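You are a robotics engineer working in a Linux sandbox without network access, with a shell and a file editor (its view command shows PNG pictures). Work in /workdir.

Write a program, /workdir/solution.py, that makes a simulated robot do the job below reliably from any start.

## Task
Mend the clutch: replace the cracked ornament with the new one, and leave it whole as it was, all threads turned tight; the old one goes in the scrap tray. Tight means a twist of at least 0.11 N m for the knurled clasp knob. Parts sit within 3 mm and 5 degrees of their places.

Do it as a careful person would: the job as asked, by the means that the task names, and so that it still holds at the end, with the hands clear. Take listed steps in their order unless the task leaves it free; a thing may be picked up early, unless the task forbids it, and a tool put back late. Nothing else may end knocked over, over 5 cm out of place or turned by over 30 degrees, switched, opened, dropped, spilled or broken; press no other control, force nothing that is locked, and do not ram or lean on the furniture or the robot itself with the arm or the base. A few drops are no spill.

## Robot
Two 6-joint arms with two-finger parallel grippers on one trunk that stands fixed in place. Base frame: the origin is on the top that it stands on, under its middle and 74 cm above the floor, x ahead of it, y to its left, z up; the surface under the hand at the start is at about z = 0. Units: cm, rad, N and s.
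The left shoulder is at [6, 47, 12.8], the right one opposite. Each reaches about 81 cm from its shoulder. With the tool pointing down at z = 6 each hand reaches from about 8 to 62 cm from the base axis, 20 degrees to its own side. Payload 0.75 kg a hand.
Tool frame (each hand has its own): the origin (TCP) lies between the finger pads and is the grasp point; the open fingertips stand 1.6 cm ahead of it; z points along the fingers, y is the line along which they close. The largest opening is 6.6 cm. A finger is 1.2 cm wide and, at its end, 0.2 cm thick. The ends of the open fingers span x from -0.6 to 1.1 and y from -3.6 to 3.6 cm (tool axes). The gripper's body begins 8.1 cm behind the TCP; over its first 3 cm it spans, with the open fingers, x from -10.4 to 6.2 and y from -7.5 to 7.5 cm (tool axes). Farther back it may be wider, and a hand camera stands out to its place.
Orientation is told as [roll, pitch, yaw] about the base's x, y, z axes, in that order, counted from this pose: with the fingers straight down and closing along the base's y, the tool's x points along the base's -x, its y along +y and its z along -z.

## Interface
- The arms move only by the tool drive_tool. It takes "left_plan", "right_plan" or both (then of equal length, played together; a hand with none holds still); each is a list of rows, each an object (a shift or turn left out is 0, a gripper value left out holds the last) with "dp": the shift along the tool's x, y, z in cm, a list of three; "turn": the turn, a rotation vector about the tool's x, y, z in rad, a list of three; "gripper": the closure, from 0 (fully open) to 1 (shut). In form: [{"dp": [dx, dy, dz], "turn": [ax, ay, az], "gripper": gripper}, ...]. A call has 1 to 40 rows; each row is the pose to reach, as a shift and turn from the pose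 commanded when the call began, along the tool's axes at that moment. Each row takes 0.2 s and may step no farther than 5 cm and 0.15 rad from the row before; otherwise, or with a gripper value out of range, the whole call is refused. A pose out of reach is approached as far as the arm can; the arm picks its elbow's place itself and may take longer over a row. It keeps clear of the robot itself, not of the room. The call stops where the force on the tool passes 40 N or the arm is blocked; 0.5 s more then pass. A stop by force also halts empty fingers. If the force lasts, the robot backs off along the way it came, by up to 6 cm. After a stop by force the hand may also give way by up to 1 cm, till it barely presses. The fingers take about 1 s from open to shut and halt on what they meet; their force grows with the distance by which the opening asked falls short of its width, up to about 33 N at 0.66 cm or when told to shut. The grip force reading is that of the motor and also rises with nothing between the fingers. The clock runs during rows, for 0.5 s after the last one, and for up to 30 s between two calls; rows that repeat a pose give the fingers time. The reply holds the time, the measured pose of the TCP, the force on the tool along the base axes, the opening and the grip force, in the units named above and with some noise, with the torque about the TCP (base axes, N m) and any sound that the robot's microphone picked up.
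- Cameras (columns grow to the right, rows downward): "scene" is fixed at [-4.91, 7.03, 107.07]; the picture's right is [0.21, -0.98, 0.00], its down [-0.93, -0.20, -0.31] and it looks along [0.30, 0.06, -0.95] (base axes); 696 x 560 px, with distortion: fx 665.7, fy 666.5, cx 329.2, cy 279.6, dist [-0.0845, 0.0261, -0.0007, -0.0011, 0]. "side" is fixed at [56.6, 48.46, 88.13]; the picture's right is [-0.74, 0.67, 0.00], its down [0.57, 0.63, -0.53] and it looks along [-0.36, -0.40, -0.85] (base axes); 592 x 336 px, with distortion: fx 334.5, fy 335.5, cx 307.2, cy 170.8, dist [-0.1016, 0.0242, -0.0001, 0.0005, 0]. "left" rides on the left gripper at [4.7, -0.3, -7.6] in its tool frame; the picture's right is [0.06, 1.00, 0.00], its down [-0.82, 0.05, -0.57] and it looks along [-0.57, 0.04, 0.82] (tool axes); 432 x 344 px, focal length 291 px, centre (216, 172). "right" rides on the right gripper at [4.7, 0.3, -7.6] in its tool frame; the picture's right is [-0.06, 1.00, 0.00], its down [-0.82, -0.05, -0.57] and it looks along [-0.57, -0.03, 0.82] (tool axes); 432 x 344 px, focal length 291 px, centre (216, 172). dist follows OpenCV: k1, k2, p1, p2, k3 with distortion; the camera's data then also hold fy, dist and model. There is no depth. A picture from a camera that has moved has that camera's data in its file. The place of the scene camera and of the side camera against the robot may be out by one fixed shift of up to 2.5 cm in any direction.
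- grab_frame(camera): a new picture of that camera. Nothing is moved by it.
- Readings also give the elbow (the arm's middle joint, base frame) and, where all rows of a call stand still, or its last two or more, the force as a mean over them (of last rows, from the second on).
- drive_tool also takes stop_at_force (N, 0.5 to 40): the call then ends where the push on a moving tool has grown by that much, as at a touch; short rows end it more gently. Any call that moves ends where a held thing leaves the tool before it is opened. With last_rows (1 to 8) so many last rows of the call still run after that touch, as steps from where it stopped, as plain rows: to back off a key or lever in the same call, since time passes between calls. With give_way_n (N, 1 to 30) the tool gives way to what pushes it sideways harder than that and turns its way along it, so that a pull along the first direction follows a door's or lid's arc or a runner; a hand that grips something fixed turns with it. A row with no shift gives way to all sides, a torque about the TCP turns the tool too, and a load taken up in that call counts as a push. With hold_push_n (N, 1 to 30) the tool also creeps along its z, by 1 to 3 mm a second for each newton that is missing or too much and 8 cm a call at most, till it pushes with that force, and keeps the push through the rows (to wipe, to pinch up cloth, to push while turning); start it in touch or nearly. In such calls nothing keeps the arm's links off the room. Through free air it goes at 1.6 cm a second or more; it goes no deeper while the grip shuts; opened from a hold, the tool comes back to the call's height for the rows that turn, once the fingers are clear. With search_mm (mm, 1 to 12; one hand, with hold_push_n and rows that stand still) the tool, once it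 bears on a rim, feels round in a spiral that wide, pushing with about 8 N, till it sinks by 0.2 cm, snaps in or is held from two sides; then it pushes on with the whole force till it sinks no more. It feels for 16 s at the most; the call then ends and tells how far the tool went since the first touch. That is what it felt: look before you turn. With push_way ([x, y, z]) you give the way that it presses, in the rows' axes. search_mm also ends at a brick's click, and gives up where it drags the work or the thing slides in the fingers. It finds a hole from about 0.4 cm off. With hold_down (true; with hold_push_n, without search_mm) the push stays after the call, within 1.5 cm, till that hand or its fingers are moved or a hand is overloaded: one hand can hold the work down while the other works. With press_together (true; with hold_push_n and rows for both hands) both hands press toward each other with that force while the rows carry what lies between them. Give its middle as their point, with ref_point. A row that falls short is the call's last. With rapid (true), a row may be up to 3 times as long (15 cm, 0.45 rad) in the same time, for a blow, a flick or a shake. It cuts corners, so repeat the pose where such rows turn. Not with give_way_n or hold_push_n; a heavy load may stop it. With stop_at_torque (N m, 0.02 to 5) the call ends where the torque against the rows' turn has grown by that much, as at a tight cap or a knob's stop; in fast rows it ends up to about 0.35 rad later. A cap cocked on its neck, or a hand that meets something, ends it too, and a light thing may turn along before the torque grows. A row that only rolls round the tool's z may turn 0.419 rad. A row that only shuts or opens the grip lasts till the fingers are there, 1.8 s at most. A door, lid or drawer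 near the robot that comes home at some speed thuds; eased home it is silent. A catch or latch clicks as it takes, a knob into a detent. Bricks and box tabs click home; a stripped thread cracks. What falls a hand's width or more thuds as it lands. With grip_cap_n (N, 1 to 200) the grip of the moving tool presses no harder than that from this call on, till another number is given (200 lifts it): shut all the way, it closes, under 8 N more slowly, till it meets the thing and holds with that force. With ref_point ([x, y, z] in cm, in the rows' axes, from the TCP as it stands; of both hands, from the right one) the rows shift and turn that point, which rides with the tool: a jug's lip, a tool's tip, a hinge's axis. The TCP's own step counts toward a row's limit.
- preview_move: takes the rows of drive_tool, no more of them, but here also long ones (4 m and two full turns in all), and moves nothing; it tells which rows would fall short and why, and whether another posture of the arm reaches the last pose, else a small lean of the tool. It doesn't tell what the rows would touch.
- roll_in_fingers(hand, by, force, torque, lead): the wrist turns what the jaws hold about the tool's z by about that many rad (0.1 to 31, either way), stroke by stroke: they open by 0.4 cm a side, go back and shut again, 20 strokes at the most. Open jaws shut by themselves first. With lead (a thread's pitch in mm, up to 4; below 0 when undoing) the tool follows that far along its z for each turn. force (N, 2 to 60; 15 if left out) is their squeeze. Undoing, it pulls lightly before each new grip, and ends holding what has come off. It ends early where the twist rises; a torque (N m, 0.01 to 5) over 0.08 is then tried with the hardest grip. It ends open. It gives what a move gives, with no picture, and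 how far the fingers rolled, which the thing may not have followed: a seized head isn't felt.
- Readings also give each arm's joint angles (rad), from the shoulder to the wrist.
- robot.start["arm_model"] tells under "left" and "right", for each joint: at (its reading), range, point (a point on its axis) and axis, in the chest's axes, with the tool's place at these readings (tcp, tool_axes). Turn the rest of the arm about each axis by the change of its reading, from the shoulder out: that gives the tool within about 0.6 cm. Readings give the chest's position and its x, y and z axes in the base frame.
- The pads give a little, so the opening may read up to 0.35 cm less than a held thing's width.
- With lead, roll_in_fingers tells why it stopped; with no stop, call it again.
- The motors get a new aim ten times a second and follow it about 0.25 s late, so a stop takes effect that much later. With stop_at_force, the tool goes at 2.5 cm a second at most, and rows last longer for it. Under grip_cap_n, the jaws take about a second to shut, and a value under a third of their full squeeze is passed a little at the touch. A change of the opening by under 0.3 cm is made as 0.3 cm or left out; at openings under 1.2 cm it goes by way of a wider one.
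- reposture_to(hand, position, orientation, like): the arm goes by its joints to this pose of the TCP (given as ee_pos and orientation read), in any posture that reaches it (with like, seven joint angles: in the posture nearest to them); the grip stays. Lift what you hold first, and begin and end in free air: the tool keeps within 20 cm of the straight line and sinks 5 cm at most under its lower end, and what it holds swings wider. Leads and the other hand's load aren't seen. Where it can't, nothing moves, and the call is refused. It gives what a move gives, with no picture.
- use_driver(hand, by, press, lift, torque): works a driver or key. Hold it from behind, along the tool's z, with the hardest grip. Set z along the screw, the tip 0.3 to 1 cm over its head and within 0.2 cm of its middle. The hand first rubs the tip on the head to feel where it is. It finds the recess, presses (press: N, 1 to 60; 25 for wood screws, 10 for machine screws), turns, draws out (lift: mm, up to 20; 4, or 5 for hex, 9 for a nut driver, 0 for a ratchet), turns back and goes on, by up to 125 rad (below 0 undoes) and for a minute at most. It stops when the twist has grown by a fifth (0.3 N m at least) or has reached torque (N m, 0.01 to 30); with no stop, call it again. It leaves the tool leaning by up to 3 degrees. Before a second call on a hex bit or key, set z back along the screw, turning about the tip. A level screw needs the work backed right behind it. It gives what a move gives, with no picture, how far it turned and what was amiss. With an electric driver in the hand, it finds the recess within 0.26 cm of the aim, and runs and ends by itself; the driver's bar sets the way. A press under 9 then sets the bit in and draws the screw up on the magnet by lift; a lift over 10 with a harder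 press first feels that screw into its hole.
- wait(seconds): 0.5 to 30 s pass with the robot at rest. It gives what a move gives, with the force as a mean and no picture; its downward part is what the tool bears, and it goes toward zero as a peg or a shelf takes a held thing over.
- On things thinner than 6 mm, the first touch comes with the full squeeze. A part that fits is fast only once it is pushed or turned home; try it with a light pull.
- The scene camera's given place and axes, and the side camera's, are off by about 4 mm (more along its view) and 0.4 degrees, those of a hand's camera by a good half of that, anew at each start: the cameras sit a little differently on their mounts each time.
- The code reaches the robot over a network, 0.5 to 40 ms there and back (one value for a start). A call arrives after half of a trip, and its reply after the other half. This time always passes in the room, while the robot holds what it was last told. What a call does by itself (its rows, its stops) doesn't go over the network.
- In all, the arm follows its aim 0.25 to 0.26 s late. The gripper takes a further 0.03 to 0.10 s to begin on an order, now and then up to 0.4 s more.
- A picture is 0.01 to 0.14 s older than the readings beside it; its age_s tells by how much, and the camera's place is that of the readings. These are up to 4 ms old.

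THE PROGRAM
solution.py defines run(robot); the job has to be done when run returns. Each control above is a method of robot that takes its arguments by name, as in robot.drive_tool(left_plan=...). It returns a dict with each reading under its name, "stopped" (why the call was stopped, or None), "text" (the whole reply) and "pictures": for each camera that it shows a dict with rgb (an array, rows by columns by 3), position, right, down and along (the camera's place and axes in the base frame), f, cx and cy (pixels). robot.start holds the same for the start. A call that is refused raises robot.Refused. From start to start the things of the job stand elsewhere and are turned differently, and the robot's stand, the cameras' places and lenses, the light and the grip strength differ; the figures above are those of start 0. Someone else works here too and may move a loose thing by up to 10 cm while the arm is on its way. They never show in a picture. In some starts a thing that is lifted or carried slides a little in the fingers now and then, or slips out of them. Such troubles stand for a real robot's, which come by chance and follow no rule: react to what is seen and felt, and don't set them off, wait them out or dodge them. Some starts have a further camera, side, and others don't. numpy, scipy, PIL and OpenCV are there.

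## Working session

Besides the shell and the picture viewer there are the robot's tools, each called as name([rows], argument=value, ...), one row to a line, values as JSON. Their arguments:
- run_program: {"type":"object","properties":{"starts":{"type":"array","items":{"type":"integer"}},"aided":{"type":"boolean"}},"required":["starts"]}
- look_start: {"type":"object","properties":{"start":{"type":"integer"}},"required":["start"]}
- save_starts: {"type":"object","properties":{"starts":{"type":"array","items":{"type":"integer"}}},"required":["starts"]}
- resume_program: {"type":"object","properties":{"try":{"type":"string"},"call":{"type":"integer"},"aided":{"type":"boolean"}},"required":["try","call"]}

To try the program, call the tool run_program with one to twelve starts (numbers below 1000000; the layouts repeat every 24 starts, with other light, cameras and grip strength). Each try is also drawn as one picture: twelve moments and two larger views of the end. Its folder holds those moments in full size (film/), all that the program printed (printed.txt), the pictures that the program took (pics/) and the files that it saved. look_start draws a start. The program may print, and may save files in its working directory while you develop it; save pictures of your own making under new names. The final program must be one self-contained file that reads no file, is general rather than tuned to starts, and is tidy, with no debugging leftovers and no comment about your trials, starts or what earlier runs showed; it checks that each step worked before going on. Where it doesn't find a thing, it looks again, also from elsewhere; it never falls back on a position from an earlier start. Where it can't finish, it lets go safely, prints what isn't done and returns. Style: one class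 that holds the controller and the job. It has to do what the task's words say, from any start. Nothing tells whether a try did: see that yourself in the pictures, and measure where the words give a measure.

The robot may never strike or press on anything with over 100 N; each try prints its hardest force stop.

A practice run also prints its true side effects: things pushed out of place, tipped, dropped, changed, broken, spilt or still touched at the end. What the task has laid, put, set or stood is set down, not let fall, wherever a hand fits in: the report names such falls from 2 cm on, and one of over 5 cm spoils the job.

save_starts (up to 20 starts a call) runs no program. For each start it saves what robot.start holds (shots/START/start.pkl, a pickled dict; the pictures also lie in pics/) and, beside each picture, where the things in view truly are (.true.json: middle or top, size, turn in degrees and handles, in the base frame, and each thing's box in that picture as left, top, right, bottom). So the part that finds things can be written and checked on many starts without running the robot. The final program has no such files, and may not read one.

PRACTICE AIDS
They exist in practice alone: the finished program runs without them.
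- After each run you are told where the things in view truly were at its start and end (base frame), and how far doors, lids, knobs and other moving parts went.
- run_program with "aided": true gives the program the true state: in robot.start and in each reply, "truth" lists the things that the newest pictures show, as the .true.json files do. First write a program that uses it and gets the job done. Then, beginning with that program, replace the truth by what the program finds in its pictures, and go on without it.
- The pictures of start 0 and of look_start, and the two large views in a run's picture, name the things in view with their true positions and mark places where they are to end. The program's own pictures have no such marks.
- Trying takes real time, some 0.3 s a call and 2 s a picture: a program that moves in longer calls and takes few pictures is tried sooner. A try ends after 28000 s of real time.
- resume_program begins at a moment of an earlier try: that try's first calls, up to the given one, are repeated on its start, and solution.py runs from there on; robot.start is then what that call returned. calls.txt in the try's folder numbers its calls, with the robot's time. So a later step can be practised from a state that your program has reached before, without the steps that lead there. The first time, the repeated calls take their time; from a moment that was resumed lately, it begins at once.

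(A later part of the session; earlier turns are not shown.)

```bash
cd /workdir && wc -l src/main.py && sed -n 1,420p src/main.py
```

```text
1298 src/main.py
"""Replace the cracked ornament on a box clutch and screw its clasp knob back on.

Units are cm, rad and N; poses are 4 x 4 matrices. The joint readings are only roughly true, so
each arm is calibrated on pictures of the clutch and then steered by what its own camera sees.
"""
from itertools import product
from types import SimpleNamespace

import cv2
import numpy as np
from numpy.linalg import inv, norm, solve
from scipy.linalg import block_diag
from scipy.ndimage import map_coordinates, maximum_filter
from scipy.spatial import KDTree
from scipy.spatial.transform import Rotation

# The clutch, in its own frame: x along it, z up its stud, the origin on the plate at the stud's foot.
PLATE_HEIGHT, PLATE_X, PLATE_Y = 12.1, 2.452, 1.326
HALF_LENGTH, HALF_WIDTH, TOP, FILLET = 8.426, 2.365, -0.52, 0.738
TOP_STRIPES = ((-1.015, 0.345), (1.261, 1.837))
SIDE_STRIPES = ((-1.839, 1), (-3.122, -1), (-6.792, 1))
STUD_LENGTH, THREAD_LENGTH, PITCH = 2.7, 0.5, 0.08
THREAD_ANGLE = 2 * np.pi * THREAD_LENGTH / PITCH
TIGHT, AMPLY_TIGHT = 0.15, 0.22
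TRAY_HALF, TRAY_FLOOR, TRAY_RIM = (7.0, 5.5), 0.4, 2.5

# The loose parts are solids of revolution, 2 cm high: (radius, height) about their middles.
HALF_HEIGHT = 1.0
ORNAMENT_PROFILE = [(0.8, -1.0), (1.55, -0.9), (1.78, -0.7), (1.84, -0.5), (1.85, -0.21), (1.81, 0.13),
                    (1.64, 0.44), (1.39, 0.7), (0.95, 0.87), (0.4, 0.96)]
STONE_RINGS = ((1.846, -0.623), (1.907, -0.223), (1.859, 0.137), (1.662, 0.441), (1.38, 0.695))
STONE_STEP = np.pi / 6
KNOB_PROFILE = [(0.7, -1.0), (1.225, -0.7), (1.225, 0.35), (1.05, 0.4), (0.9, 0.6), (0.65, 0.8),
                (0.35, 0.92), (0.01, 0.96)]

# The gripper, in the tool frame: the outline of an open finger, and boxes round the whole hand.
FINGER = np.array([(0.955, 5.0, -0.1), (0.895, 3.3, 1.51), (-0.142, 3.3, 1.52), (-0.806, 3.3, -2.43)])
HAND_BOXES = (((-0.6, -3.7, 0.0), (1.1, 3.7, 1.6)), ((-1.2, -5.5, -4.0), (1.5, 5.5, -1.5)),
              ((-3.0, -7.5, -12.0), (3.0, 7.5, -7.0)), ((-10.4, -2.8, -14.0), (6.2, 2.8, -8.1)))
FULL_OPENING = 6.6
TRAVEL_HEIGHT = 20.5
WRIST_ROLL = 2.6
LEANS = (0, 0.15, 0.3, 0.45, 0.6, -0.3)

# Colours, as ranges of log(green / red), log(blue / green) and log(brightness), less those of the table.
TABLE_TINT = (-0.185, -0.32, 5.0)
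COLOURS = {
    'pink': ((-2.0, 0.38, -1.3), (-0.32, 1.4, 1.2)),
    'red': ((-2.0, -0.2, -1.6), (-0.37, 0.35, 1.2)),
    'turquoise': ((0.63, 0.02, -1.4), (3.0, 0.55, 1.2)),
    'teal': ((0.25, 0.02, -1.1), (0.63, 0.4, 1.2)),
    'gold': ((-0.47, -3.0, -1.3), (0.14, -0.3, 1.2)),
    'wood': ((-0.15, -0.2, -1.1), (0.15, 0.11, 1.2)),
    'paper': ((0.02, 0.13, -0.42), (0.25, 0.38, 1.2)),
}


# ---------------------------------------------------------------------------------- geometry

def pose(shift=(0, 0, 0), turn=(0, 0, 0)):
    """The pose with this position and rotation vector."""
    result = np.eye(4)
    result[:3, :3] = cv2.Rodrigues(np.array(turn, float))[0]
    result[:3, 3] = shift
    return result


def nudged(frame, change):
    """A pose after a shift and a turn along its own axes."""
    return frame @ pose(change[:3], change[3:])


def raised(frame, height):
    return pose((0, 0, height)) @ frame


def turn_of(frame):
    return Rotation.from_matrix(frame[:3, :3]).as_rotvec()


def apply(frame, points):
    return np.asarray(points, float) @ frame[:3, :3].T + frame[:3, 3]


def spread(shift, turn):
    """The covariance of a pose with these standard deviations."""
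    return np.diag(np.r_[np.broadcast_to(shift, 3), np.broadcast_to(turn, 3)] ** 2)


def hand_pose(point, yaw, lean, held=(0, 0, 0)):
    """The tool pose that has `held` at `point`, pointing down and by `lean` toward `yaw`."""
    return pose(point, (0, 0, yaw)) @ pose(turn=(0, np.pi - lean, 0)) @ pose(-np.array(held))


def box_distance(points, frame, half_size):
    """The signed distance of points from a box."""
    beyond = abs(apply(inv(frame), points)) - half_size
    return norm(np.maximum(beyond, 0), axis=-1) + np.minimum(beyond.max(-1), 0)


def chain(arm, angles):
    """The tool pose at these joint angles, and each joint's axis and a point on it."""
    frame, axes, points = arm.chest, [], []
    for axis, point, angle in zip(arm.axes, arm.points, angles - arm.zero):
        axes.append(frame[:3, :3] @ axis)
        points.append(apply(frame, point))
        step = pose(turn=axis * angle)
        step[:3, 3] = point - step[:3, :3] @ point
        frame = frame @ step
    return frame @ arm.tool, np.array(axes), np.array(points)


def forward(arm, angles):
    return chain(arm, angles)[0]


def inverse(arm, target, angles):
    """The joint angles near `angles` that bring the tool closest to the pose `target`."""
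    for _ in range(20):
        frame, axes, points = chain(arm, angles)
        miss = np.r_[(target - frame)[:3, 3] / 30, turn_of(target @ inv(frame))]
        if norm(miss) < 1e-5:
            break
        slope = np.hstack([np.cross(axes, frame[:3, 3] - points) / 30, axes])
        step = solve(slope @ slope.T + 1e-4 * np.eye(6), slope @ miss)
        angles = angles + step / max(1, 2 * abs(step).max())
    return angles


def bearing(arm, point):
    """The direction in which the arm reaches out to a point."""
    return np.arctan2(point[1] - arm.points[0][1], point[0] - arm.points[0][0])


def posture(arm, target):
    """Joint angles for the pose `target`, well clear of the arm's limits, or None."""
    waist = -bearing(arm, target[:3, 3])
    roll = np.angle(np.exp(1j * (np.arctan2(-target[0, 1], target[1, 1]) + waist)))
    angles = inverse(arm, target, np.array([waist, 0.2, 1.4, 0, 1.5, roll]))
    easy = angles[2] > 0.35 and abs(angles[3]) < 1.1 and 0.45 < angles[4] < 2.05 and abs(angles[5]) < 2.85
    return angles if easy and abs(forward(arm, angles) - target).max() < 0.01 else None


def line(arm, start, end, step):
    """Joint angles along a straight tool path, along which the last joint turns evenly."""
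    first, last = (forward(arm, np.r_[angles[:5], 0]) for angles in (start, end))
    shift, turn = (last - first)[:3, 3], turn_of(inv(first) @ last)
    count = int(max(norm(shift) / step, (norm(turn) + abs(end[5] - start[5])) / 0.13)) + 1
    path = []
    for share in np.arange(1, count) / count:
        guess = start + share * (end - start)
        angles = inverse(arm, pose(share * shift) @ first @ pose(turn=share * turn), np.r_[guess[:5], 0])
        path.append(angles + np.r_[np.zeros(5), guess[5]])
    return path + [end]


# ------------------------------------------------------------------------------------ vision

def camera_pose(picture):
    frame = pose(picture['position'])
    axes = np.column_stack([picture[key] for key in ('right', 'down', 'along')])
    frame[:3, :3] = Rotation.from_matrix(axes).as_matrix()
    return frame


def project(picture, points):
    """Pixels of points that are given in the camera's frame."""
    x, y = np.moveaxis(np.clip(points[..., :2] / np.maximum(points[..., 2:], 0.01), -1.4, 1.4), -1, 0)
    if 'dist' in picture:
        k1, k2, p1, p2, k3 = picture['dist']
        r2 = x * x + y * y
        gain = 1 + r2 * (k1 + r2 * (k2 + r2 * k3))
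        x, y = (x * gain + 2 * p1 * x * y + p2 * (r2 + 2 * x * x),
                y * gain + 2 * p2 * x * y + p1 * (r2 + 2 * y * y))
    return np.stack([picture['cx'] - 0.5 + picture['f'] * x,
                     picture['cy'] - 0.5 + picture.get('fy', picture['f']) * y], axis=-1)


def sample(image, pixels):
    return map_coordinates(image, [pixels[..., 1], pixels[..., 0]], order=1, mode='nearest')


def channels(picture):
    """Red, green and blue, lightly smoothed."""
    return np.moveaxis(cv2.GaussianBlur(picture['rgb'].astype(np.float32), (0, 0), 0.7), -1, 0)


def overhead(picture, camera, centre, reach, cell):
    """The picture redrawn as a map of the level plane through `centre`."""
    count = int(reach / cell)
    ticks = np.arange(-count, count + 1) * cell
    points = np.dstack(np.meshgrid(ticks, ticks, 0)) + centre
    pixels = project(picture, apply(inv(camera), points)).astype(np.float32)
    red, green, blue = (np.log(cv2.remap(channel, pixels, None, cv2.INTER_LINEAR) + 8)
                        for channel in channels(picture))
    tints = np.dstack([green - red, blue - green, np.max([red, green, blue], axis=0)]) - TABLE_TINT
    view = SimpleNamespace(points=points, tints=tints, cell=cell, eye=camera[:3, 3])
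    table = tints[coloured(view, 'wood') > 0]
    if len(table) > 1000:
        tints -= np.median(table, axis=0)
    return view


def coloured(view, colour):
    low, high = COLOURS[colour]
    return ((view.tints >= low) & (view.tints <= high)).all(-1).astype(np.uint8)


def disc(view, radius):
    return cv2.getStructuringElement(cv2.MORPH_ELLIPSE, (2 * round(radius / view.cell) + 1,) * 2)


def printed(view):
    """Where the map shows paper, or a picture on it."""
    paper = cv2.morphologyEx(coloured(view, 'paper'), cv2.MORPH_OPEN, disc(view, 0.6))
    return cv2.morphologyEx(paper, cv2.MORPH_CLOSE, disc(view, 4)) & (1 - coloured(view, 'wood'))


def patches(view, part):
    """Middles of the patches that may be a part on the table or in the tray, the largest first."""
    mask = cv2.morphologyEx(coloured(view, part.colour), cv2.MORPH_CLOSE, disc(view, 0.6))
    count, labels, stats, _ = cv2.connectedComponentsWithStats(mask)
    sizes, found = stats[:, cv2.CC_STAT_AREA] * (view.cell / part.width) ** 2, []
    paper, ground = coloured(view, 'paper'), coloured(view, 'wood') | coloured(view, 'red')
    for label in sorted(range(1, count), key=lambda label: -sizes[label]):
        if 0.3 < sizes[label] < 1.6:
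            middle = view.points[labels == label].mean(0)
            radius = norm(view.points - middle, axis=-1) / part.width
            inside, around = radius < 0.4, abs(radius - 1) < 0.3
            if mask[inside].mean() > 0.6 and paper[around].mean() < 0.2 and ground[around].mean() > 0.3:
                found.append(middle)
    return np.reshape(found, (-1, 3))


def match(view, evidence, shape, reach, yaws):
    """The score and level pose at which the pattern `shape(x, y)` fits the map of evidence best."""
    count = int(reach / view.cell)
    x, y = np.meshgrid(*[np.arange(-count, count + 1) * view.cell] * 2)
    best = (-np.inf, None)
    for yaw in yaws:
        pattern = shape(x * np.cos(yaw) + y * np.sin(yaw), y * np.cos(yaw) - x * np.sin(yaw))
        scores = cv2.matchTemplate(evidence.astype(np.float32), pattern.astype(np.float32), cv2.TM_CCORR)
        _, score, _, (column, row) = cv2.minMaxLoc(scores / abs(pattern).sum())
        if score > best[0]:
            best = score, pose(view.points[row + count, column + count], (0, 0, yaw))
    return best


def clutch_pattern(x, y):
    """The clutch from above: positive where it is pink, negative where it is not."""
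    pink = (abs(x) < HALF_LENGTH) & (abs(y) < HALF_WIDTH) & ((abs(x) > PLATE_X) | (abs(y) > 1.9))
    for low, high in TOP_STRIPES:
        pink &= (y < low) | (y > high)
    return 2.0 * pink - ((abs(x) < HALF_LENGTH + 1.2) & (abs(y) < HALF_WIDTH + 0.5))


def tray_pattern(x, y):
    beyond = np.maximum(abs(x) - TRAY_HALF[0], abs(y) - TRAY_HALF[1])
    return 2.0 * (beyond < 0) - (beyond < 2)


def clutch_on(view, yaws=np.arange(0, 2 * np.pi, np.pi / 36), least=0.45):
    """The clutch's pose on a map at the height of its top, or None."""
    evidence = (2.0 * (coloured(view, 'pink') > printed(view)) - 1) * (view.tints[..., 2] > -0.9)
    score, frame = match(view, evidence, clutch_pattern, 10, yaws)
    return raised(frame, -TOP) if score > least else None


def tray_on(view, least=0.45):
    """The pose of the tray's floor on a map at the height of its rim, or None."""
    evidence = 1.0 * coloured(view, 'red') - coloured(view, 'wood')
    score, frame = match(view, evidence, tray_pattern, 11, np.arange(0, np.pi, np.pi / 24))
    return raised(frame, TRAY_FLOOR - TRAY_RIM) if score > least else None


def edge(start, end, inward, count):
    """Points on a straight edge, as rows of [point, direction along it, direction inward]."""
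    start, end = np.array(start, float), np.array(end, float)
    return np.array([[start + step * (end - start), end - start, inward]
                     for step in (np.arange(count) + 0.5) / count])


def grazing(centre, eye, side):
    """In a plane: the outward normal where a ray from `eye` grazes a fillet round `centre`."""
    way = np.subtract(eye, centre)
    angle = np.arctan2(way[1], way[0]) - side * np.arccos(min(FILLET / norm(way), 1))
    return np.array([np.cos(angle), np.sin(angle)])


def clutch_edges(eye):
    """The borders of the clutch's pink cloth as seen from `eye`, but for those its parts may hide."""
    rows = []
    for side in (-1, 1):
        for stripe in TOP_STRIPES:
            for y, way in zip(stripe, (-1, 1)):
                rows.append(edge((side * 2.9, y, TOP), (side * 7.5, y, TOP), (0, way, 0), 12))
        y, z = side * PLATE_Y, TOP * (side * eye[1] > PLATE_Y)
        rows.append(edge((-2.25, y, z), (2.25, y, z), (0, side, 0), 14))
        x, z = side * PLATE_X, TOP * (side * eye[0] > PLATE_X)
        rows.append(edge((x, 0.5, z), (x, 1.2, z), (side, 0, 0), 4))
        if side * eye[1] < HALF_WIDTH - 0.3:
            centre = (side * (HALF_WIDTH - FILLET), TOP - FILLET)
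            normal = grazing(centre, eye[1:], side)
            y, z = centre + FILLET * normal
            rows.append(edge((-7.6, y, z), (7.6, y, z), (0, *-normal), 30))
        if side * eye[0] < HALF_LENGTH - 0.3:
            centre = (side * (HALF_LENGTH - FILLET), TOP - FILLET)
            normal = grazing(centre, eye[::2], side)
            x, z = centre + FILLET * normal
            for low, high in ((-1.8, -1.2), (0.5, 1.2)):
                rows.append(edge((x, low, z), (x, high, z), (-normal[0], 0, -normal[1]), 4))
        if abs(eye[1]) > HALF_WIDTH + 2 and side * eye[0] < HALF_LENGTH - 1:
            near = np.sign(eye[1])
            centre = (side * (HALF_LENGTH - FILLET), near * (HALF_WIDTH - FILLET))
            normal = grazing(centre, eye[:2], side * near)
            x, y = centre + FILLET * normal
            rows.append(edge((x, y, -3.4), (x, y, -6.4), (*-normal, 0), 6))
    for z, way in SIDE_STRIPES[:2]:
        if -eye[1] - HALF_WIDTH > 0.15 * (eye[2] - z):
            rows.append(edge((-7.5, -HALF_WIDTH, z), (7.5, -HALF_WIDTH, z), (0, 0, way), 24))
    rows = np.concatenate(rows)
    return rows[~hidden(rows[:, 0], eye, (0, 0, 1), (2.15, 2.15, 1.45))
                & ~hidden(rows[:, 0], eye, (0, 0, 3), (1.6, 1.6, 1.4))]


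def hidden(points, eye, centre, radii):
    """Which points an ellipsoid hides from `eye`."""
    start, way = (points - centre) / radii, (eye - points) / radii
    share = np.clip(-(start * way).sum(1) / (way * way).sum(1), 0, 1)
    return norm(start + share[:, None] * way, axis=1) < 1


def part_edges(part, eye):
    """The outline of a loose part as seen from `eye`, with the mouth of its hole if it has one."""
    angles = np.linspace(0, 2 * np.pi, 96, endpoint=False)
    ring = np.column_stack([np.cos(angles), np.sin(angles), 0 * angles])
    points = np.concatenate([ring * radius + (0, 0, z) for radius, z in part.profile])
    rays = Rotation.align_vectors([(0, 0, 1)], [eye])[0].apply(eye - points)
    flat = (100 * rays[:, :2] / rays[:, 2:]).astype(np.float32)
    hull = cv2.convexHull(flat, returnPoints=False).ravel()
    hull = np.r_[hull, hull[0]]
    lengths = np.r_[0, np.cumsum(norm(np.diff(flat[hull], axis=0), axis=1))]
    steps = np.linspace(0, lengths[-1], 80, endpoint=False)
    outline = np.column_stack([np.interp(steps, lengths, column) for column in points[hull].T])
    rows = [np.stack([outline, np.roll(outline, 1, 0) - np.roll(outline, -1, 0), -outline], axis=1)]
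    if part.hole and eye[2] > 0.3 * norm(eye):
        mouth = ring[::6]
        rows.append(np.stack([mouth * part.hole + (0, 0, HALF_HEIGHT), np.roll(mouth, 4, 0), mouth], axis=1))
    return np.concatenate(rows)


def finger_edges(_eye):
    """The outline of the two open fingers."""
    rows = []
    for side in (-1, 1):
        outer, near, far, back = FINGER * (1, side, 1)
        rows += [edge(near, outer, (-1, 0, 0), 10), edge(near, far, (0, side, 0), 10),
                 edge(far, back, (1, 0, 0), 14)]
    return np.concatenate(rows)


def refine(misses, x, prior, width):
    """Parameters near x that make `misses(x)` small, outliers aside, and their covariance."""
    information, miss = inv(prior), misses(x)
    slope = np.column_stack([misses(x + step) - miss for step in np.eye(len(x)) * 1e-5]) / 1e-5
    for _ in range(4):
        weighted = slope.T / (1 + (4 * miss / width) ** 2) / (0.3 * width) ** 2
        curvature = information + weighted @ slope
        x = x - solve(curvature, information @ x + weighted @ miss)
        miss = misses(x)
    return SimpleNamespace(x=x, covariance=inv(curvature), miss=miss)


def fit_edges(picture, image, model, place, prior, widths, start=None, usable=None):
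    """Fit the parameters x of `place(x)`, a thing's pose in the camera, to the edges in `image`.

    `model(eye)` lists the edges seen from a point, and `image` rises toward their inside. `prior`
    is the covariance of x about zero; `widths` are the search ranges in pixels, round by round.
    """
    fit = SimpleNamespace(x=np.zeros(len(prior)) if start is None else start)
    for width in widths:
        frame = place(fit.x)
        points, along, inward = model(inv(frame)[:3, 3]).transpose(1, 0, 2)
        pixels, ahead, inside = (project(picture, apply(frame, points + 1e-3 * way)) for way in (0, along, inward))
        normals = (ahead - pixels)[:, ::-1] * (1, -1)
        normals *= (np.sign(((inside - pixels) * normals).sum(1)) / (norm(normals, axis=1) + 1e-12))[:, None]
        offsets = np.arange(-width - 1, width + 1.1, 0.5)
        profiles = sample(image, pixels[:, None] + offsets[:, None] * normals[:, None])
        slopes = profiles[:, 2:] - profiles[:, :-2]
        peaks = slopes[:, 1:-1].argmax(1) + 1
        before, peak, after = (slopes[np.arange(len(peaks)), peaks + k] for k in (-1, 0, 1))
        finer = 0.25 * (before - after) / np.minimum(before + after - 2 * peak, -1e-9)
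        shifts = offsets[peaks + 1] + np.clip(finer, -0.5, 0.5)
        found = pixels + shifts[:, None] * normals
        seen = ((pixels > 3) & (pixels < np.array(image.shape[::-1]) - 4)).all(1)
        if usable is not None:
            seen &= usable(apply(frame, points), found)
        good = seen & (peak > 1) & (abs(shifts) < width)
        fit = refine(lambda x: ((project(picture, apply(place(x), points)) - found) * normals).sum(1)[good],
                     fit.x, prior, width)
    fit.hits = int((abs(fit.miss) < 0.8).sum())
    fit.share = fit.hits / max(seen.sum(), 1)
    return fit


def stones(eye):
    """The middles of those stones of an ornament that face `eye`."""
    radius, height = np.repeat(STONE_RINGS, 12, axis=0).T
    angle = np.arange(len(radius)) * STONE_STEP
    points = np.column_stack([radius * np.cos(angle), radius * np.sin(angle), height])
    normals = points * (1, 1, 2.4) + (0, 0, 0.5)
    return points[((eye - points) * normals).sum(1) > 0.3 * norm(eye - points, axis=1) * norm(normals, axis=1)]


def specks(image, radius):
    """The pixels, to a fraction, at which the image has a dark speck of about this radius."""
    response = cv2.GaussianBlur(image, (0, 0), 1.8 * radius) - cv2.GaussianBlur(image, (0, 0), 0.6 * radius)
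    peaks = (response == maximum_filter(response, 5)) & (response > 0.5)
    pixels = np.argwhere(peaks[1:-1, 1:-1])[:, ::-1] + 1.0
    before, peak, after = (sample(response, pixels[:, None] + step * np.eye(2)) for step in (-1, 0, 1))
```

```bash
cd /workdir && sed -n 420,860p src/main.py
```

```text
    before, peak, after = (sample(response, pixels[:, None] + step * np.eye(2)) for step in (-1, 0, 1))
    return pixels + 0.5 * (before - after) / np.minimum(before + after - 2 * peak, -1e-9)


def fit_stones(picture, image, place, prior, starts):
    """Like fit_edges, for the stones of an ornament, from the most promising of several starts."""
    found = KDTree(specks(image, max(0.075 * picture['f'] / norm(place(starts[0])[:3, 3]), 0.8)))

    def pair(x):
        frame = place(x)
        points = stones(inv(frame)[:3, 3])
        return points, *found.query(project(picture, apply(frame, points)))

    fits = []
    for start in sorted(starts, key=lambda x: np.minimum(pair(x)[1], 6).mean())[:12]:
        fit = SimpleNamespace(x=start)
        for width in (6, 4, 2.5, 1.5, 1.5):
            points, gaps, nearest = pair(fit.x)
            points, pixels = points[gaps < width], found.data[nearest[gaps < width]]
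            fit = refine(lambda x: (project(picture, apply(place(x), points)) - pixels).ravel(), fit.x, prior, width)
        gaps = pair(fit.x)[1]
        fit.hits, fit.share = np.exp(-0.5 * gaps ** 2 / 0.6 ** 2).sum(), (gaps < 0.8).mean()
        fits.append(fit)
    return max(fits, key=lambda fit: fit.hits)


# ------------------------------------------------------------------------------------- robot

class ClutchMender:
    """The controller of both arms, and the job. A step that fails raises RuntimeError."""

    def __init__(self, robot):
        self.robot = robot
        self.reading = robot.start
        self.arms = [self.make_arm(name) for name in ('left', 'right')]
        self.cameras = [name for name in ('scene', 'side') if name in robot.start['pictures']]
        self.skew = np.zeros(3)
        self.clutch = self.tray = self.table = None
        ornament = dict(profile=ORNAMENT_PROFILE, width=3.6, hole=0.33, grip=(0.2, 0, 0.95), seat=1.0, place=None)
        self.old = SimpleNamespace(name='cracked ornament', colour='teal', **ornament)
        self.new = SimpleNamespace(name='new ornament', colour='turquoise', **ornament)
        self.knob = SimpleNamespace(name='knob', colour='gold', profile=KNOB_PROFILE, width=2.45, hole=0,
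                                    grip=(0.1, 0, 0.85), seat=3.0, place=None)
        self.undone = 0.0
        self.hand_points = np.concatenate([
            list(product(*(np.linspace(a, b, int((b - a) / 2) + 2) for a, b in zip(low, high))))
            for low, high in HAND_BOXES])

    def make_arm(self, name):
        start = self.robot.start
        model = start['arm_model'][name]
        joints = [index for index, axis in enumerate(model['axis']) if any(axis)]
        axes, points, zero = (np.array(model[key], float)[joints] for key in ('axis', 'point', 'at'))
        arm = SimpleNamespace(
            name=name, joints=joints, axes=axes / norm(axes, axis=1)[:, None], points=points, zero=zero,
            chest=pose(start['chest position']),
            tool=pose(model['tcp'], turn_of(np.transpose(model['tool_axes']))),
            offsets=np.zeros(6), lag=np.zeros(6), stuck=np.zeros(2), clutch=None, doubt=None, floor=0.0,
            part=None, held=None, gripped=None)
        arm.command = self.angles(arm)
        arm.mount = inv(forward(arm, zero)) @ camera_pose(start['pictures'][name])
        arm.home = posture(arm, hand_pose((28, 0.96 * points[0][1], 28), 0, 0))
        return arm

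    # Readings

    def angles(self, arm):
        return np.array(self.reading[arm.name + '_joint angles'])[arm.joints]

    def tool(self, arm):
        """Where the tool truly is, as far as the calibration tells."""
        return forward(arm, self.angles(arm) + arm.offsets)

    def opening(self, arm):
        return self.reading[arm.name + '_opening']

    def twist(self, arm):
        """The torque against tightening, the wrist's own friction included."""
        return -self.tool(arm)[:3, 2] @ self.reading[arm.name + '_moment']

    def grab(self, camera):
        return self.robot.grab_frame(camera=camera)['pictures'][camera]

    def holds(self, arm, part):
        return abs(self.opening(arm) - part.width) < 0.5 and self.reading[arm.name + '_grasp_force'] > 3

    def foot(self, arm):
        """The middle of the held part's underside, in the clutch's frame."""
        return apply(inv(arm.clutch) @ self.tool(arm) @ arm.held, (0, 0, -HALF_HEIGHT))

    # Moving

    def drive(self, arm, rows, **options):
        """Play rows; tells whether they ran to their end."""
        try:
            self.reading = self.robot.drive_tool(**{arm.name + '_plan': rows}, **options)
        except self.robot.Refused as refusal:
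            raise RuntimeError(f'a move was refused: {refusal}') from refusal
        if self.reading['stopped']:
            arm.command = self.angles(arm)
        if arm.part and not self.holds(arm, arm.part):
            part, arm.part = arm.part, None
            part.place = (self.tool(arm) @ arm.held)[:3, 3] * (1, 1, 0)
            raise RuntimeError(f'the {part.name} slipped out of the fingers')
        return not self.reading['stopped']

    def follow(self, arm, command, step=3.0):
        """Take the commanded pose in a straight line to that of these joint angles."""
        path = line(arm, arm.command, command, step)
        for first in range(0, len(path), 20):
            origin = inv(forward(arm, arm.command))
            frames = [origin @ forward(arm, angles) for angles in path[first:first + 20]]
            arm.command = path[first:first + 20][-1]
            rows = [{'dp': frame[:3, 3].tolist(), 'turn': turn_of(frame).tolist()} for frame in frames]
            if not self.drive(arm, rows + rows[-1:] * (len(rows) > 2)):
                raise RuntimeError(f'the {arm.name} arm was stopped: {self.reading["stopped"]}')

    def move(self, arm, goal, step=3.0):
        """Go to true joint angles, allowing for the sag that was last met."""
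        self.follow(arm, goal - arm.offsets + arm.lag, step)

    def shift(self, arm, rise):
        """Move the commanded pose truly up or down."""
        angles = self.angles(arm) + arm.offsets
        self.follow(arm, arm.command + inverse(arm, raised(self.tool(arm), rise), angles) - angles, 1.0)

    def settle(self, arm, target, tolerance=0.18):
        """Go to a nearby pose, and work off what sag and friction leave of the way."""
        goal = inverse(arm, target, self.angles(arm) + arm.offsets)
        self.move(arm, goal, 1.5)
        stuck = np.zeros(6, bool)
        for _ in range(8):
            miss = inv(target) @ self.tool(arm)
            if norm(miss[:3, 3]) < tolerance and norm(turn_of(miss)[:2]) < tolerance / 15:
                return
            before = self.angles(arm)
            error = goal - arm.offsets - before
            arm.lag = np.clip(arm.lag + error + stuck * np.clip(error, -0.003, 0.003), -0.08, 0.08)
            self.move(arm, goal)
            stuck = abs(self.angles(arm) - before) < 0.001
        if norm((self.tool(arm) - target)[:3, 3]) > 1:
            raise RuntimeError(f'the {arm.name} arm does not get to its place')

    def steer(self, arm, point, target, rise=0.0):
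        """Move up or down a little, and a point of the tool toward the z axis of `target`.

        Only the waist and the wrist steer: they have the least friction, and the other joints
        stay ready to go on as they came.
        """
        fine, before = [0, 4], self.angles(arm)
        frame, axes, points = chain(arm, before + arm.offsets)
        slope = np.cross(axes[fine], apply(frame, point) - points[fine]) @ target[:3, :2]
        error = -solve(slope.T, apply(inv(target) @ frame, point)[:2])
        change = inverse(arm, raised(frame, rise), before + arm.offsets) - before - arm.offsets
        change[fine] += 0.8 * error + arm.stuck * np.clip(error / 2, -0.002, 0.002)
        self.follow(arm, arm.command + change)
        arm.stuck = abs(self.angles(arm) - before)[fine] < 0.001

    def centre(self, arm, point, target, tolerance):
        """Bring a point of the tool onto the z axis of `target`."""
        for count in range(12):
            if norm(apply(inv(target) @ self.tool(arm), point)[:2]) < tolerance * (1 + count / 10):
                break
            self.steer(arm, point, target)

    def slide(self, arm, point, target, height, tolerance=0.12, step=0.3):
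        """Run a point of the tool along the z axis of `target` up or down to a height above it.

        Ends early where it comes to bear on something; tells whether it got to the height.
        """
        def level():
            return apply(inv(target) @ self.tool(arm), point)[2]

        way = np.sign(height - level())
        pressed, slack = 0.0, 1.6
        while way * (height - level()) > 0.06:
            if pressed >= slack:
                self.shift(arm, -way * pressed)
                return False
            before = level()
            stride = min(step, max(way * (height - before), 0.12))
            if pressed > 0.25 and slack < 1:
                self.shift(arm, way * stride)
            else:
                self.steer(arm, point, target, way * stride)
            gone = way * (level() - before)
            if gone > 0.5 * stride:
                pressed, slack = 0.0, 0.55 if way < 0 else slack
                self.centre(arm, point, target, tolerance)
            else:
                pressed += stride - gone
        return True

    def roll(self, arm, angle, step=0.4, **options):
        """Roll the last joint to an angle, a lower one to tighten. Tells whether it got there."""
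        turn = arm.command[5] - angle
        count = int(abs(turn) / step) + 1
        arm.command = np.r_[arm.command[:5], angle]
        return self.drive(arm, [{'turn': [0, 0, turn * row / count]} for row in range(1, count + 1)], **options)

    def open_to(self, arm, width):
        arm.part = None
        self.drive(arm, [{'gripper': max(0.0, 1 - width / FULL_OPENING)}])

    def grasp(self, arm, part, frame):
        """Shut the fingers on a part that has this pose."""
        arm.held = arm.gripped = inv(self.tool(arm)) @ frame
        self.drive(arm, [{'gripper': 1.0}])
        if not self.holds(arm, part):
            raise RuntimeError(f'the fingers did not get hold of the {part.name}')
        arm.part = part

    # Planning

    def clearance(self, arm, angles):
        """The least distance of the hand and the forearm from what stands on the table."""
        frame, _, joints = chain(arm, angles)
        hand = apply(frame, self.hand_points)
        points = np.vstack([hand, np.linspace(joints[2], joints[4], 12)])
        gaps = [norm(points[:, :2], axis=1) - np.where(points[:, 2] < 9, 5.5, 2.5)]
        if self.table:
            gaps.append(np.maximum(self.look_up(self.table.from_paper, points), points[:, 2] - 27))
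        if self.clutch is not None:
            gaps += [box_distance(points, raised(self.clutch, -6), (8.5, 2.4, 5.5)) + 0.5,
                     box_distance(points, raised(self.clutch, -10), (10.5, 4.5, 2)),
                     box_distance(points, raised(self.clutch, 1), (1, 1, 2)) + 1.5]
        if self.tray is not None:
            walls = abs(box_distance(points, self.tray, (*TRAY_HALF, 50)))
            gaps.append(np.maximum(walls, points[:, 2] - arm.floor - TRAY_RIM + 0.5))
        return (np.min(gaps, axis=0) - np.where(np.arange(len(points)) < len(hand), 0, 3.5)).min()

    def look_up(self, layer, points):
        return sample(layer, (points[:, :2] - self.table.points[0, 0, :2]) / self.table.cell)

    def choose_yaw(self, arm, point, lean, held, rise=0.0, wish=None):
        """The merit and yaw of the best way to have `held` at `point` and `rise` above it."""
        best = (-np.inf, None)
        for turn in np.arange(-2.4, 2.5, 0.3):
            yaw = bearing(arm, point) + turn
            frame = hand_pose(point, yaw, lean, held)
            high = posture(arm, raised(frame, rise))
            low = posture(arm, frame) if rise and high is not None else high
            gap = -np.inf if low is None else self.clearance(arm, low)
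            if gap > 0.2:
                merit = (min(gap, 2.0) + 2 * min(high[2] - 0.75, 0) - abs(lean) - 0.15 * abs(turn)
                         + (wish(yaw) if wish else 0))
                best = max(best, (merit, yaw), key=lambda choice: choice[0])
        return best

    def broadside(self, yaw):
        """A wish for the camera to face the clutch's long side, where it sees the most."""
        return -abs(self.clutch[:2, 0] @ (np.cos(yaw), np.sin(yaw)))

    def plan(self, part, places, arms, leans=LEANS):
        """The arm, the lean of its tool and a yaw for each place that suit the part best, or None."""
        best, highest = None, -np.inf
        for arm, lean in product(arms, leans):
            merits, yaws = zip(*(self.choose_yaw(arm, place, lean, part.grip, 4.5,
                                                 self.broadside if place[2] > PLATE_HEIGHT else None)
                                 for place in places))
            merit = min(merits) + 0.1 * sum(merits)
            if merit > highest:
                best, highest = SimpleNamespace(arm=arm, lean=lean, yaws=yaws), merit
        return best

    def grip_pose(self, arm, part, point, lean, held=None):
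        """A good tool pose for having a part at a point."""
        plan = self.plan(part, [point], [arm], [lean])
        if not plan:
            raise RuntimeError(f'the {arm.name} hand has no room for the {part.name} there')
        return hand_pose(point, plan.yaws[0], lean, part.grip if held is None else held)

    def nearest(self, point):
        return min(self.arms, key=lambda arm: norm((point - arm.points[0])[:2]))

    def aloft(self, arm, angles):
        """The posture above this one from which the hand passes over everything."""
        frame = forward(arm, angles)
        frame = raised(frame, max(arm.floor + TRAVEL_HEIGHT - frame[2, 3], 0))
        heading = bearing(arm, frame[:3, 3])
        for lean in np.arange(0, 0.7, 0.1):
            target = frame.copy()
            target[:3, :3] = (pose(turn=(lean * np.sin(heading), -lean * np.cos(heading), 0)) @ frame)[:3, :3]
            high = inverse(arm, target, angles)
            if high[2] > 0.3 and abs(forward(arm, high) - target).max() < 0.01:
                return high
        raise RuntimeError(f'the {arm.name} arm cannot rise here')

    def travel(self, arm, target):
        """Go up, over and down to a pose, by way of open ground where the straight line is tight."""
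        goal, here = posture(arm, target), self.angles(arm) + arm.offsets
        if goal is None:
            raise RuntimeError(f'the {arm.name} arm does not reach that far')
        up, over = self.aloft(arm, here), self.aloft(arm, goal)
        routes = [[goal]] * bool(norm((target - self.tool(arm))[:2, 3]) < 4) + [[up, over, goal]]
        for share in (0.5, 0.8):
            point = (forward(arm, up) * (1 - share) + forward(arm, over) * share)[:3, 3]
            between = posture(arm, hand_pose((22, *point[1:]), bearing(arm, point), 0.3))
            routes += [[up, between, over, goal]] if between is not None else []

        def gap(route):
            legs = zip([here] + route, route)
            return round(min(1.5, *(self.clearance(arm, angles) for leg in legs for angles in line(arm, *leg, 2))), 1)

        for angles in max(routes, key=gap):
            if abs(angles - here).max() > 0.01:
                self.move(arm, angles)
                here = angles

    def park(self, *arms):
        for arm in arms:
            if abs(self.angles(arm) + arm.offsets - arm.home).max() > 0.15:
                self.travel(arm, forward(arm, arm.home))

    def use(self, arm):
        """Clear the way for an arm, and calibrate it when it is first needed."""
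        self.park(*(other for other in self.arms if other is not arm))
        if arm.clutch is None and self.clutch is not None:
            self.calibrate(arm)

    def face(self, arm, point, distance, turn=0.0):
        """Point the hand's camera at a point, from about `turn` off the arm's own direction."""
        held, heading = apply(arm.mount, (0, -0.08 * distance, distance)), bearing(arm, point) + turn
        choices = [(*self.choose_yaw(arm, point, lean, held, wish=lambda yaw: -0.6 * abs(yaw - heading)), lean)
                   for lean in (0, 0.2, 0.4)]
        _, yaw, lean = max(choices, key=lambda choice: choice[0])
        if yaw is None:
            raise RuntimeError(f'the {arm.name} hand cannot look there')
        self.travel(arm, hand_pose(point, yaw, lean, held))

    # Seeing from afar

    def fixed_view(self, camera, height):
        """A fresh map of the work area at a height, from a fixed camera."""
        picture = self.grab(camera)
        return overhead(picture, pose(self.skew) @ camera_pose(picture), (25, 0, height), 48, 0.15)

    def hand_view(self, arm, point, height):
        """A fresh map round a point at a height, from a hand's camera."""
        return overhead(self.grab(arm.name), self.tool(arm) @ arm.mount, (*point[:2], arm.floor + height), 26, 0.15)

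    def views(self, height, near):
        """One map after another: from the fixed cameras, then from the hands, near a point first."""
        self.park(*self.arms)
        for camera in self.cameras:
            yield self.fixed_view(camera, height)
        lookouts = np.array(list(product((8, 22, 38), (-27, -9, 9, 27), [height])))
        for point in sorted(lookouts, key=lambda point: norm((point - near)[:2])):
            arm = next((arm for arm in self.arms if arm.part), self.nearest(point))
            self.use(arm)
            try:
                self.face(arm, point, 30)
            except RuntimeError:
                continue
            yield self.hand_view(arm, point, height)

    def search(self, name, height, near, detect):
        """What `detect` first makes out on one map after another."""
        for view in self.views(height, (20, 0, 0) if near is None else near):
            found = detect(view)
            if found is not None:
                return found
        raise RuntimeError(f'the {name} is not to be seen')

    def find(self, part):
        """Look for a part on the table, and note its place."""
        def detect(view):
            points = patches(view, part)
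            on_clutch = hidden(points, view.eye, raised(self.clutch, -1)[:3, 3], (4, 4, 6))
            points = points[~on_clutch & (norm(points, axis=1) < 65)]
            return min(points, key=lambda point: 0 if part.place is None else norm(point - part.place), default=None)

        part.place = self.search(part.name, HALF_HEIGHT, part.place, detect)

    def find_tray(self):
        self.tray = self.search('tray', TRAY_RIM, None if self.tray is None else self.tray[:3, 3], tray_on)

    def map_table(self):
        """Map the bare table and the things of paper that stand on it."""
        self.park(*self.arms)
        table = self.fixed_view('scene', 0)
        paper = cv2.morphologyEx(coloured(table, 'paper'), cv2.MORPH_OPEN, disc(table, 1.0))
        bare = cv2.morphologyEx(coloured(table, 'wood'), cv2.MORPH_CLOSE, disc(table, 0.3))
        table.from_paper = cv2.distanceTransform(1 - paper, cv2.DIST_L2, 3) * table.cell
        table.room = cv2.distanceTransform(bare, cv2.DIST_L2, 3) * table.cell
        self.table = table

    def free_spot(self, arm, part, lean):
        """A roomy place on the bare table, near the clutch, for a part to wait."""
        points = self.table.points[::14, ::14].reshape(-1, 3) + (0, 0, arm.floor + HALF_HEIGHT)
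        room = self.look_up(self.table.room, points)
        for other in (self.knob, self.old, self.new):
            if other is not part and other.place is not None:
                room = np.minimum(room, norm((points - other.place)[:, :2], axis=1) - 2)
        room = np.minimum(room, box_distance(points, self.tray, (*TRAY_HALF, 50)))
        reach = norm((points - self.nearest(self.clutch[:3, 3]).points[0])[:, :2], axis=1)
        merits = (np.minimum(room, 7) - 0.15 * norm((points - self.clutch[:3, 3])[:, :2], axis=1)
                  - 0.3 * np.maximum(abs(reach - 36) - 10, 0))
        for point in points[np.argsort(-merits)[:200]]:
            if self.choose_yaw(arm, point, lean, part.grip, 4.5)[0] > 1.4 - abs(lean):
                return point
        raise RuntimeError('there is no free place on the table')

    # Seeing from close by

    def calibrate(self, arm):
        """Find the camera's place on the hand, the joints' offsets and the clutch's place."""
        self.open_to(arm, FULL_OPENING)
        picture = self.grab(arm.name)
        fingers = fit_edges(picture, -channels(picture).max(0) / 8, finger_edges,
                            lambda x: inv(nudged(arm.mount, x)), spread((0.15, 0.15, 0.3), 0.004), (16, 8, 4, 2, 2))
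        mount_doubt = spread((0.15, 0.15, 0.3), 0.004)
        if fingers.share > 0.6:
            arm.mount, mount_doubt = nudged(arm.mount, fingers.x), fingers.covariance + spread(0.03, 0.001)
        prior = block_diag(spread(0.012, 0.05), mount_doubt, spread((3, 3, 0.5), (0.003, 0.003, 0.2)))
        good = 0
        for turn, distance in ((0, 24), (1.0, 19), (-1.0, 19), (0.5, 27), (-0.5, 22), (1.5, 22)):
            self.face(arm, self.clutch[:3, 3], distance, turn)
            good += self.watch_clutch(arm) if good else self.first_sight(arm, prior)
            if good == 3:
                arm.floor = arm.clutch[2, 3] - PLATE_HEIGHT
                return
        arm.clutch = None
        raise RuntimeError(f'the {arm.name} camera does not make out the clutch')

    def fit_clutch(self, arm, picture, clutch, prior, widths, start=None):
        """Fit changes of the joint offsets, the camera's place and the clutch's pose to a picture."""
        red, green, blue = channels(picture)
        dark = cv2.dilate((np.max([red, green, blue], axis=0) < 70).astype(np.uint8), np.ones((7, 7)))
        angles = self.angles(arm) + arm.offsets

        def usable(points, pixels):
            clear = sample(dark, pixels) == 0
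            if arm.part:
                middle = apply(inv(arm.mount), arm.held[:3, 3])
                clear &= ~hidden(points, np.zeros(3), middle, arm.part.width / 2 + 0.3)
            return clear

        def place(x):
            return inv(forward(arm, angles + x[:6]) @ nudged(arm.mount, x[6:12])) @ nudged(clutch, x[12:])
```

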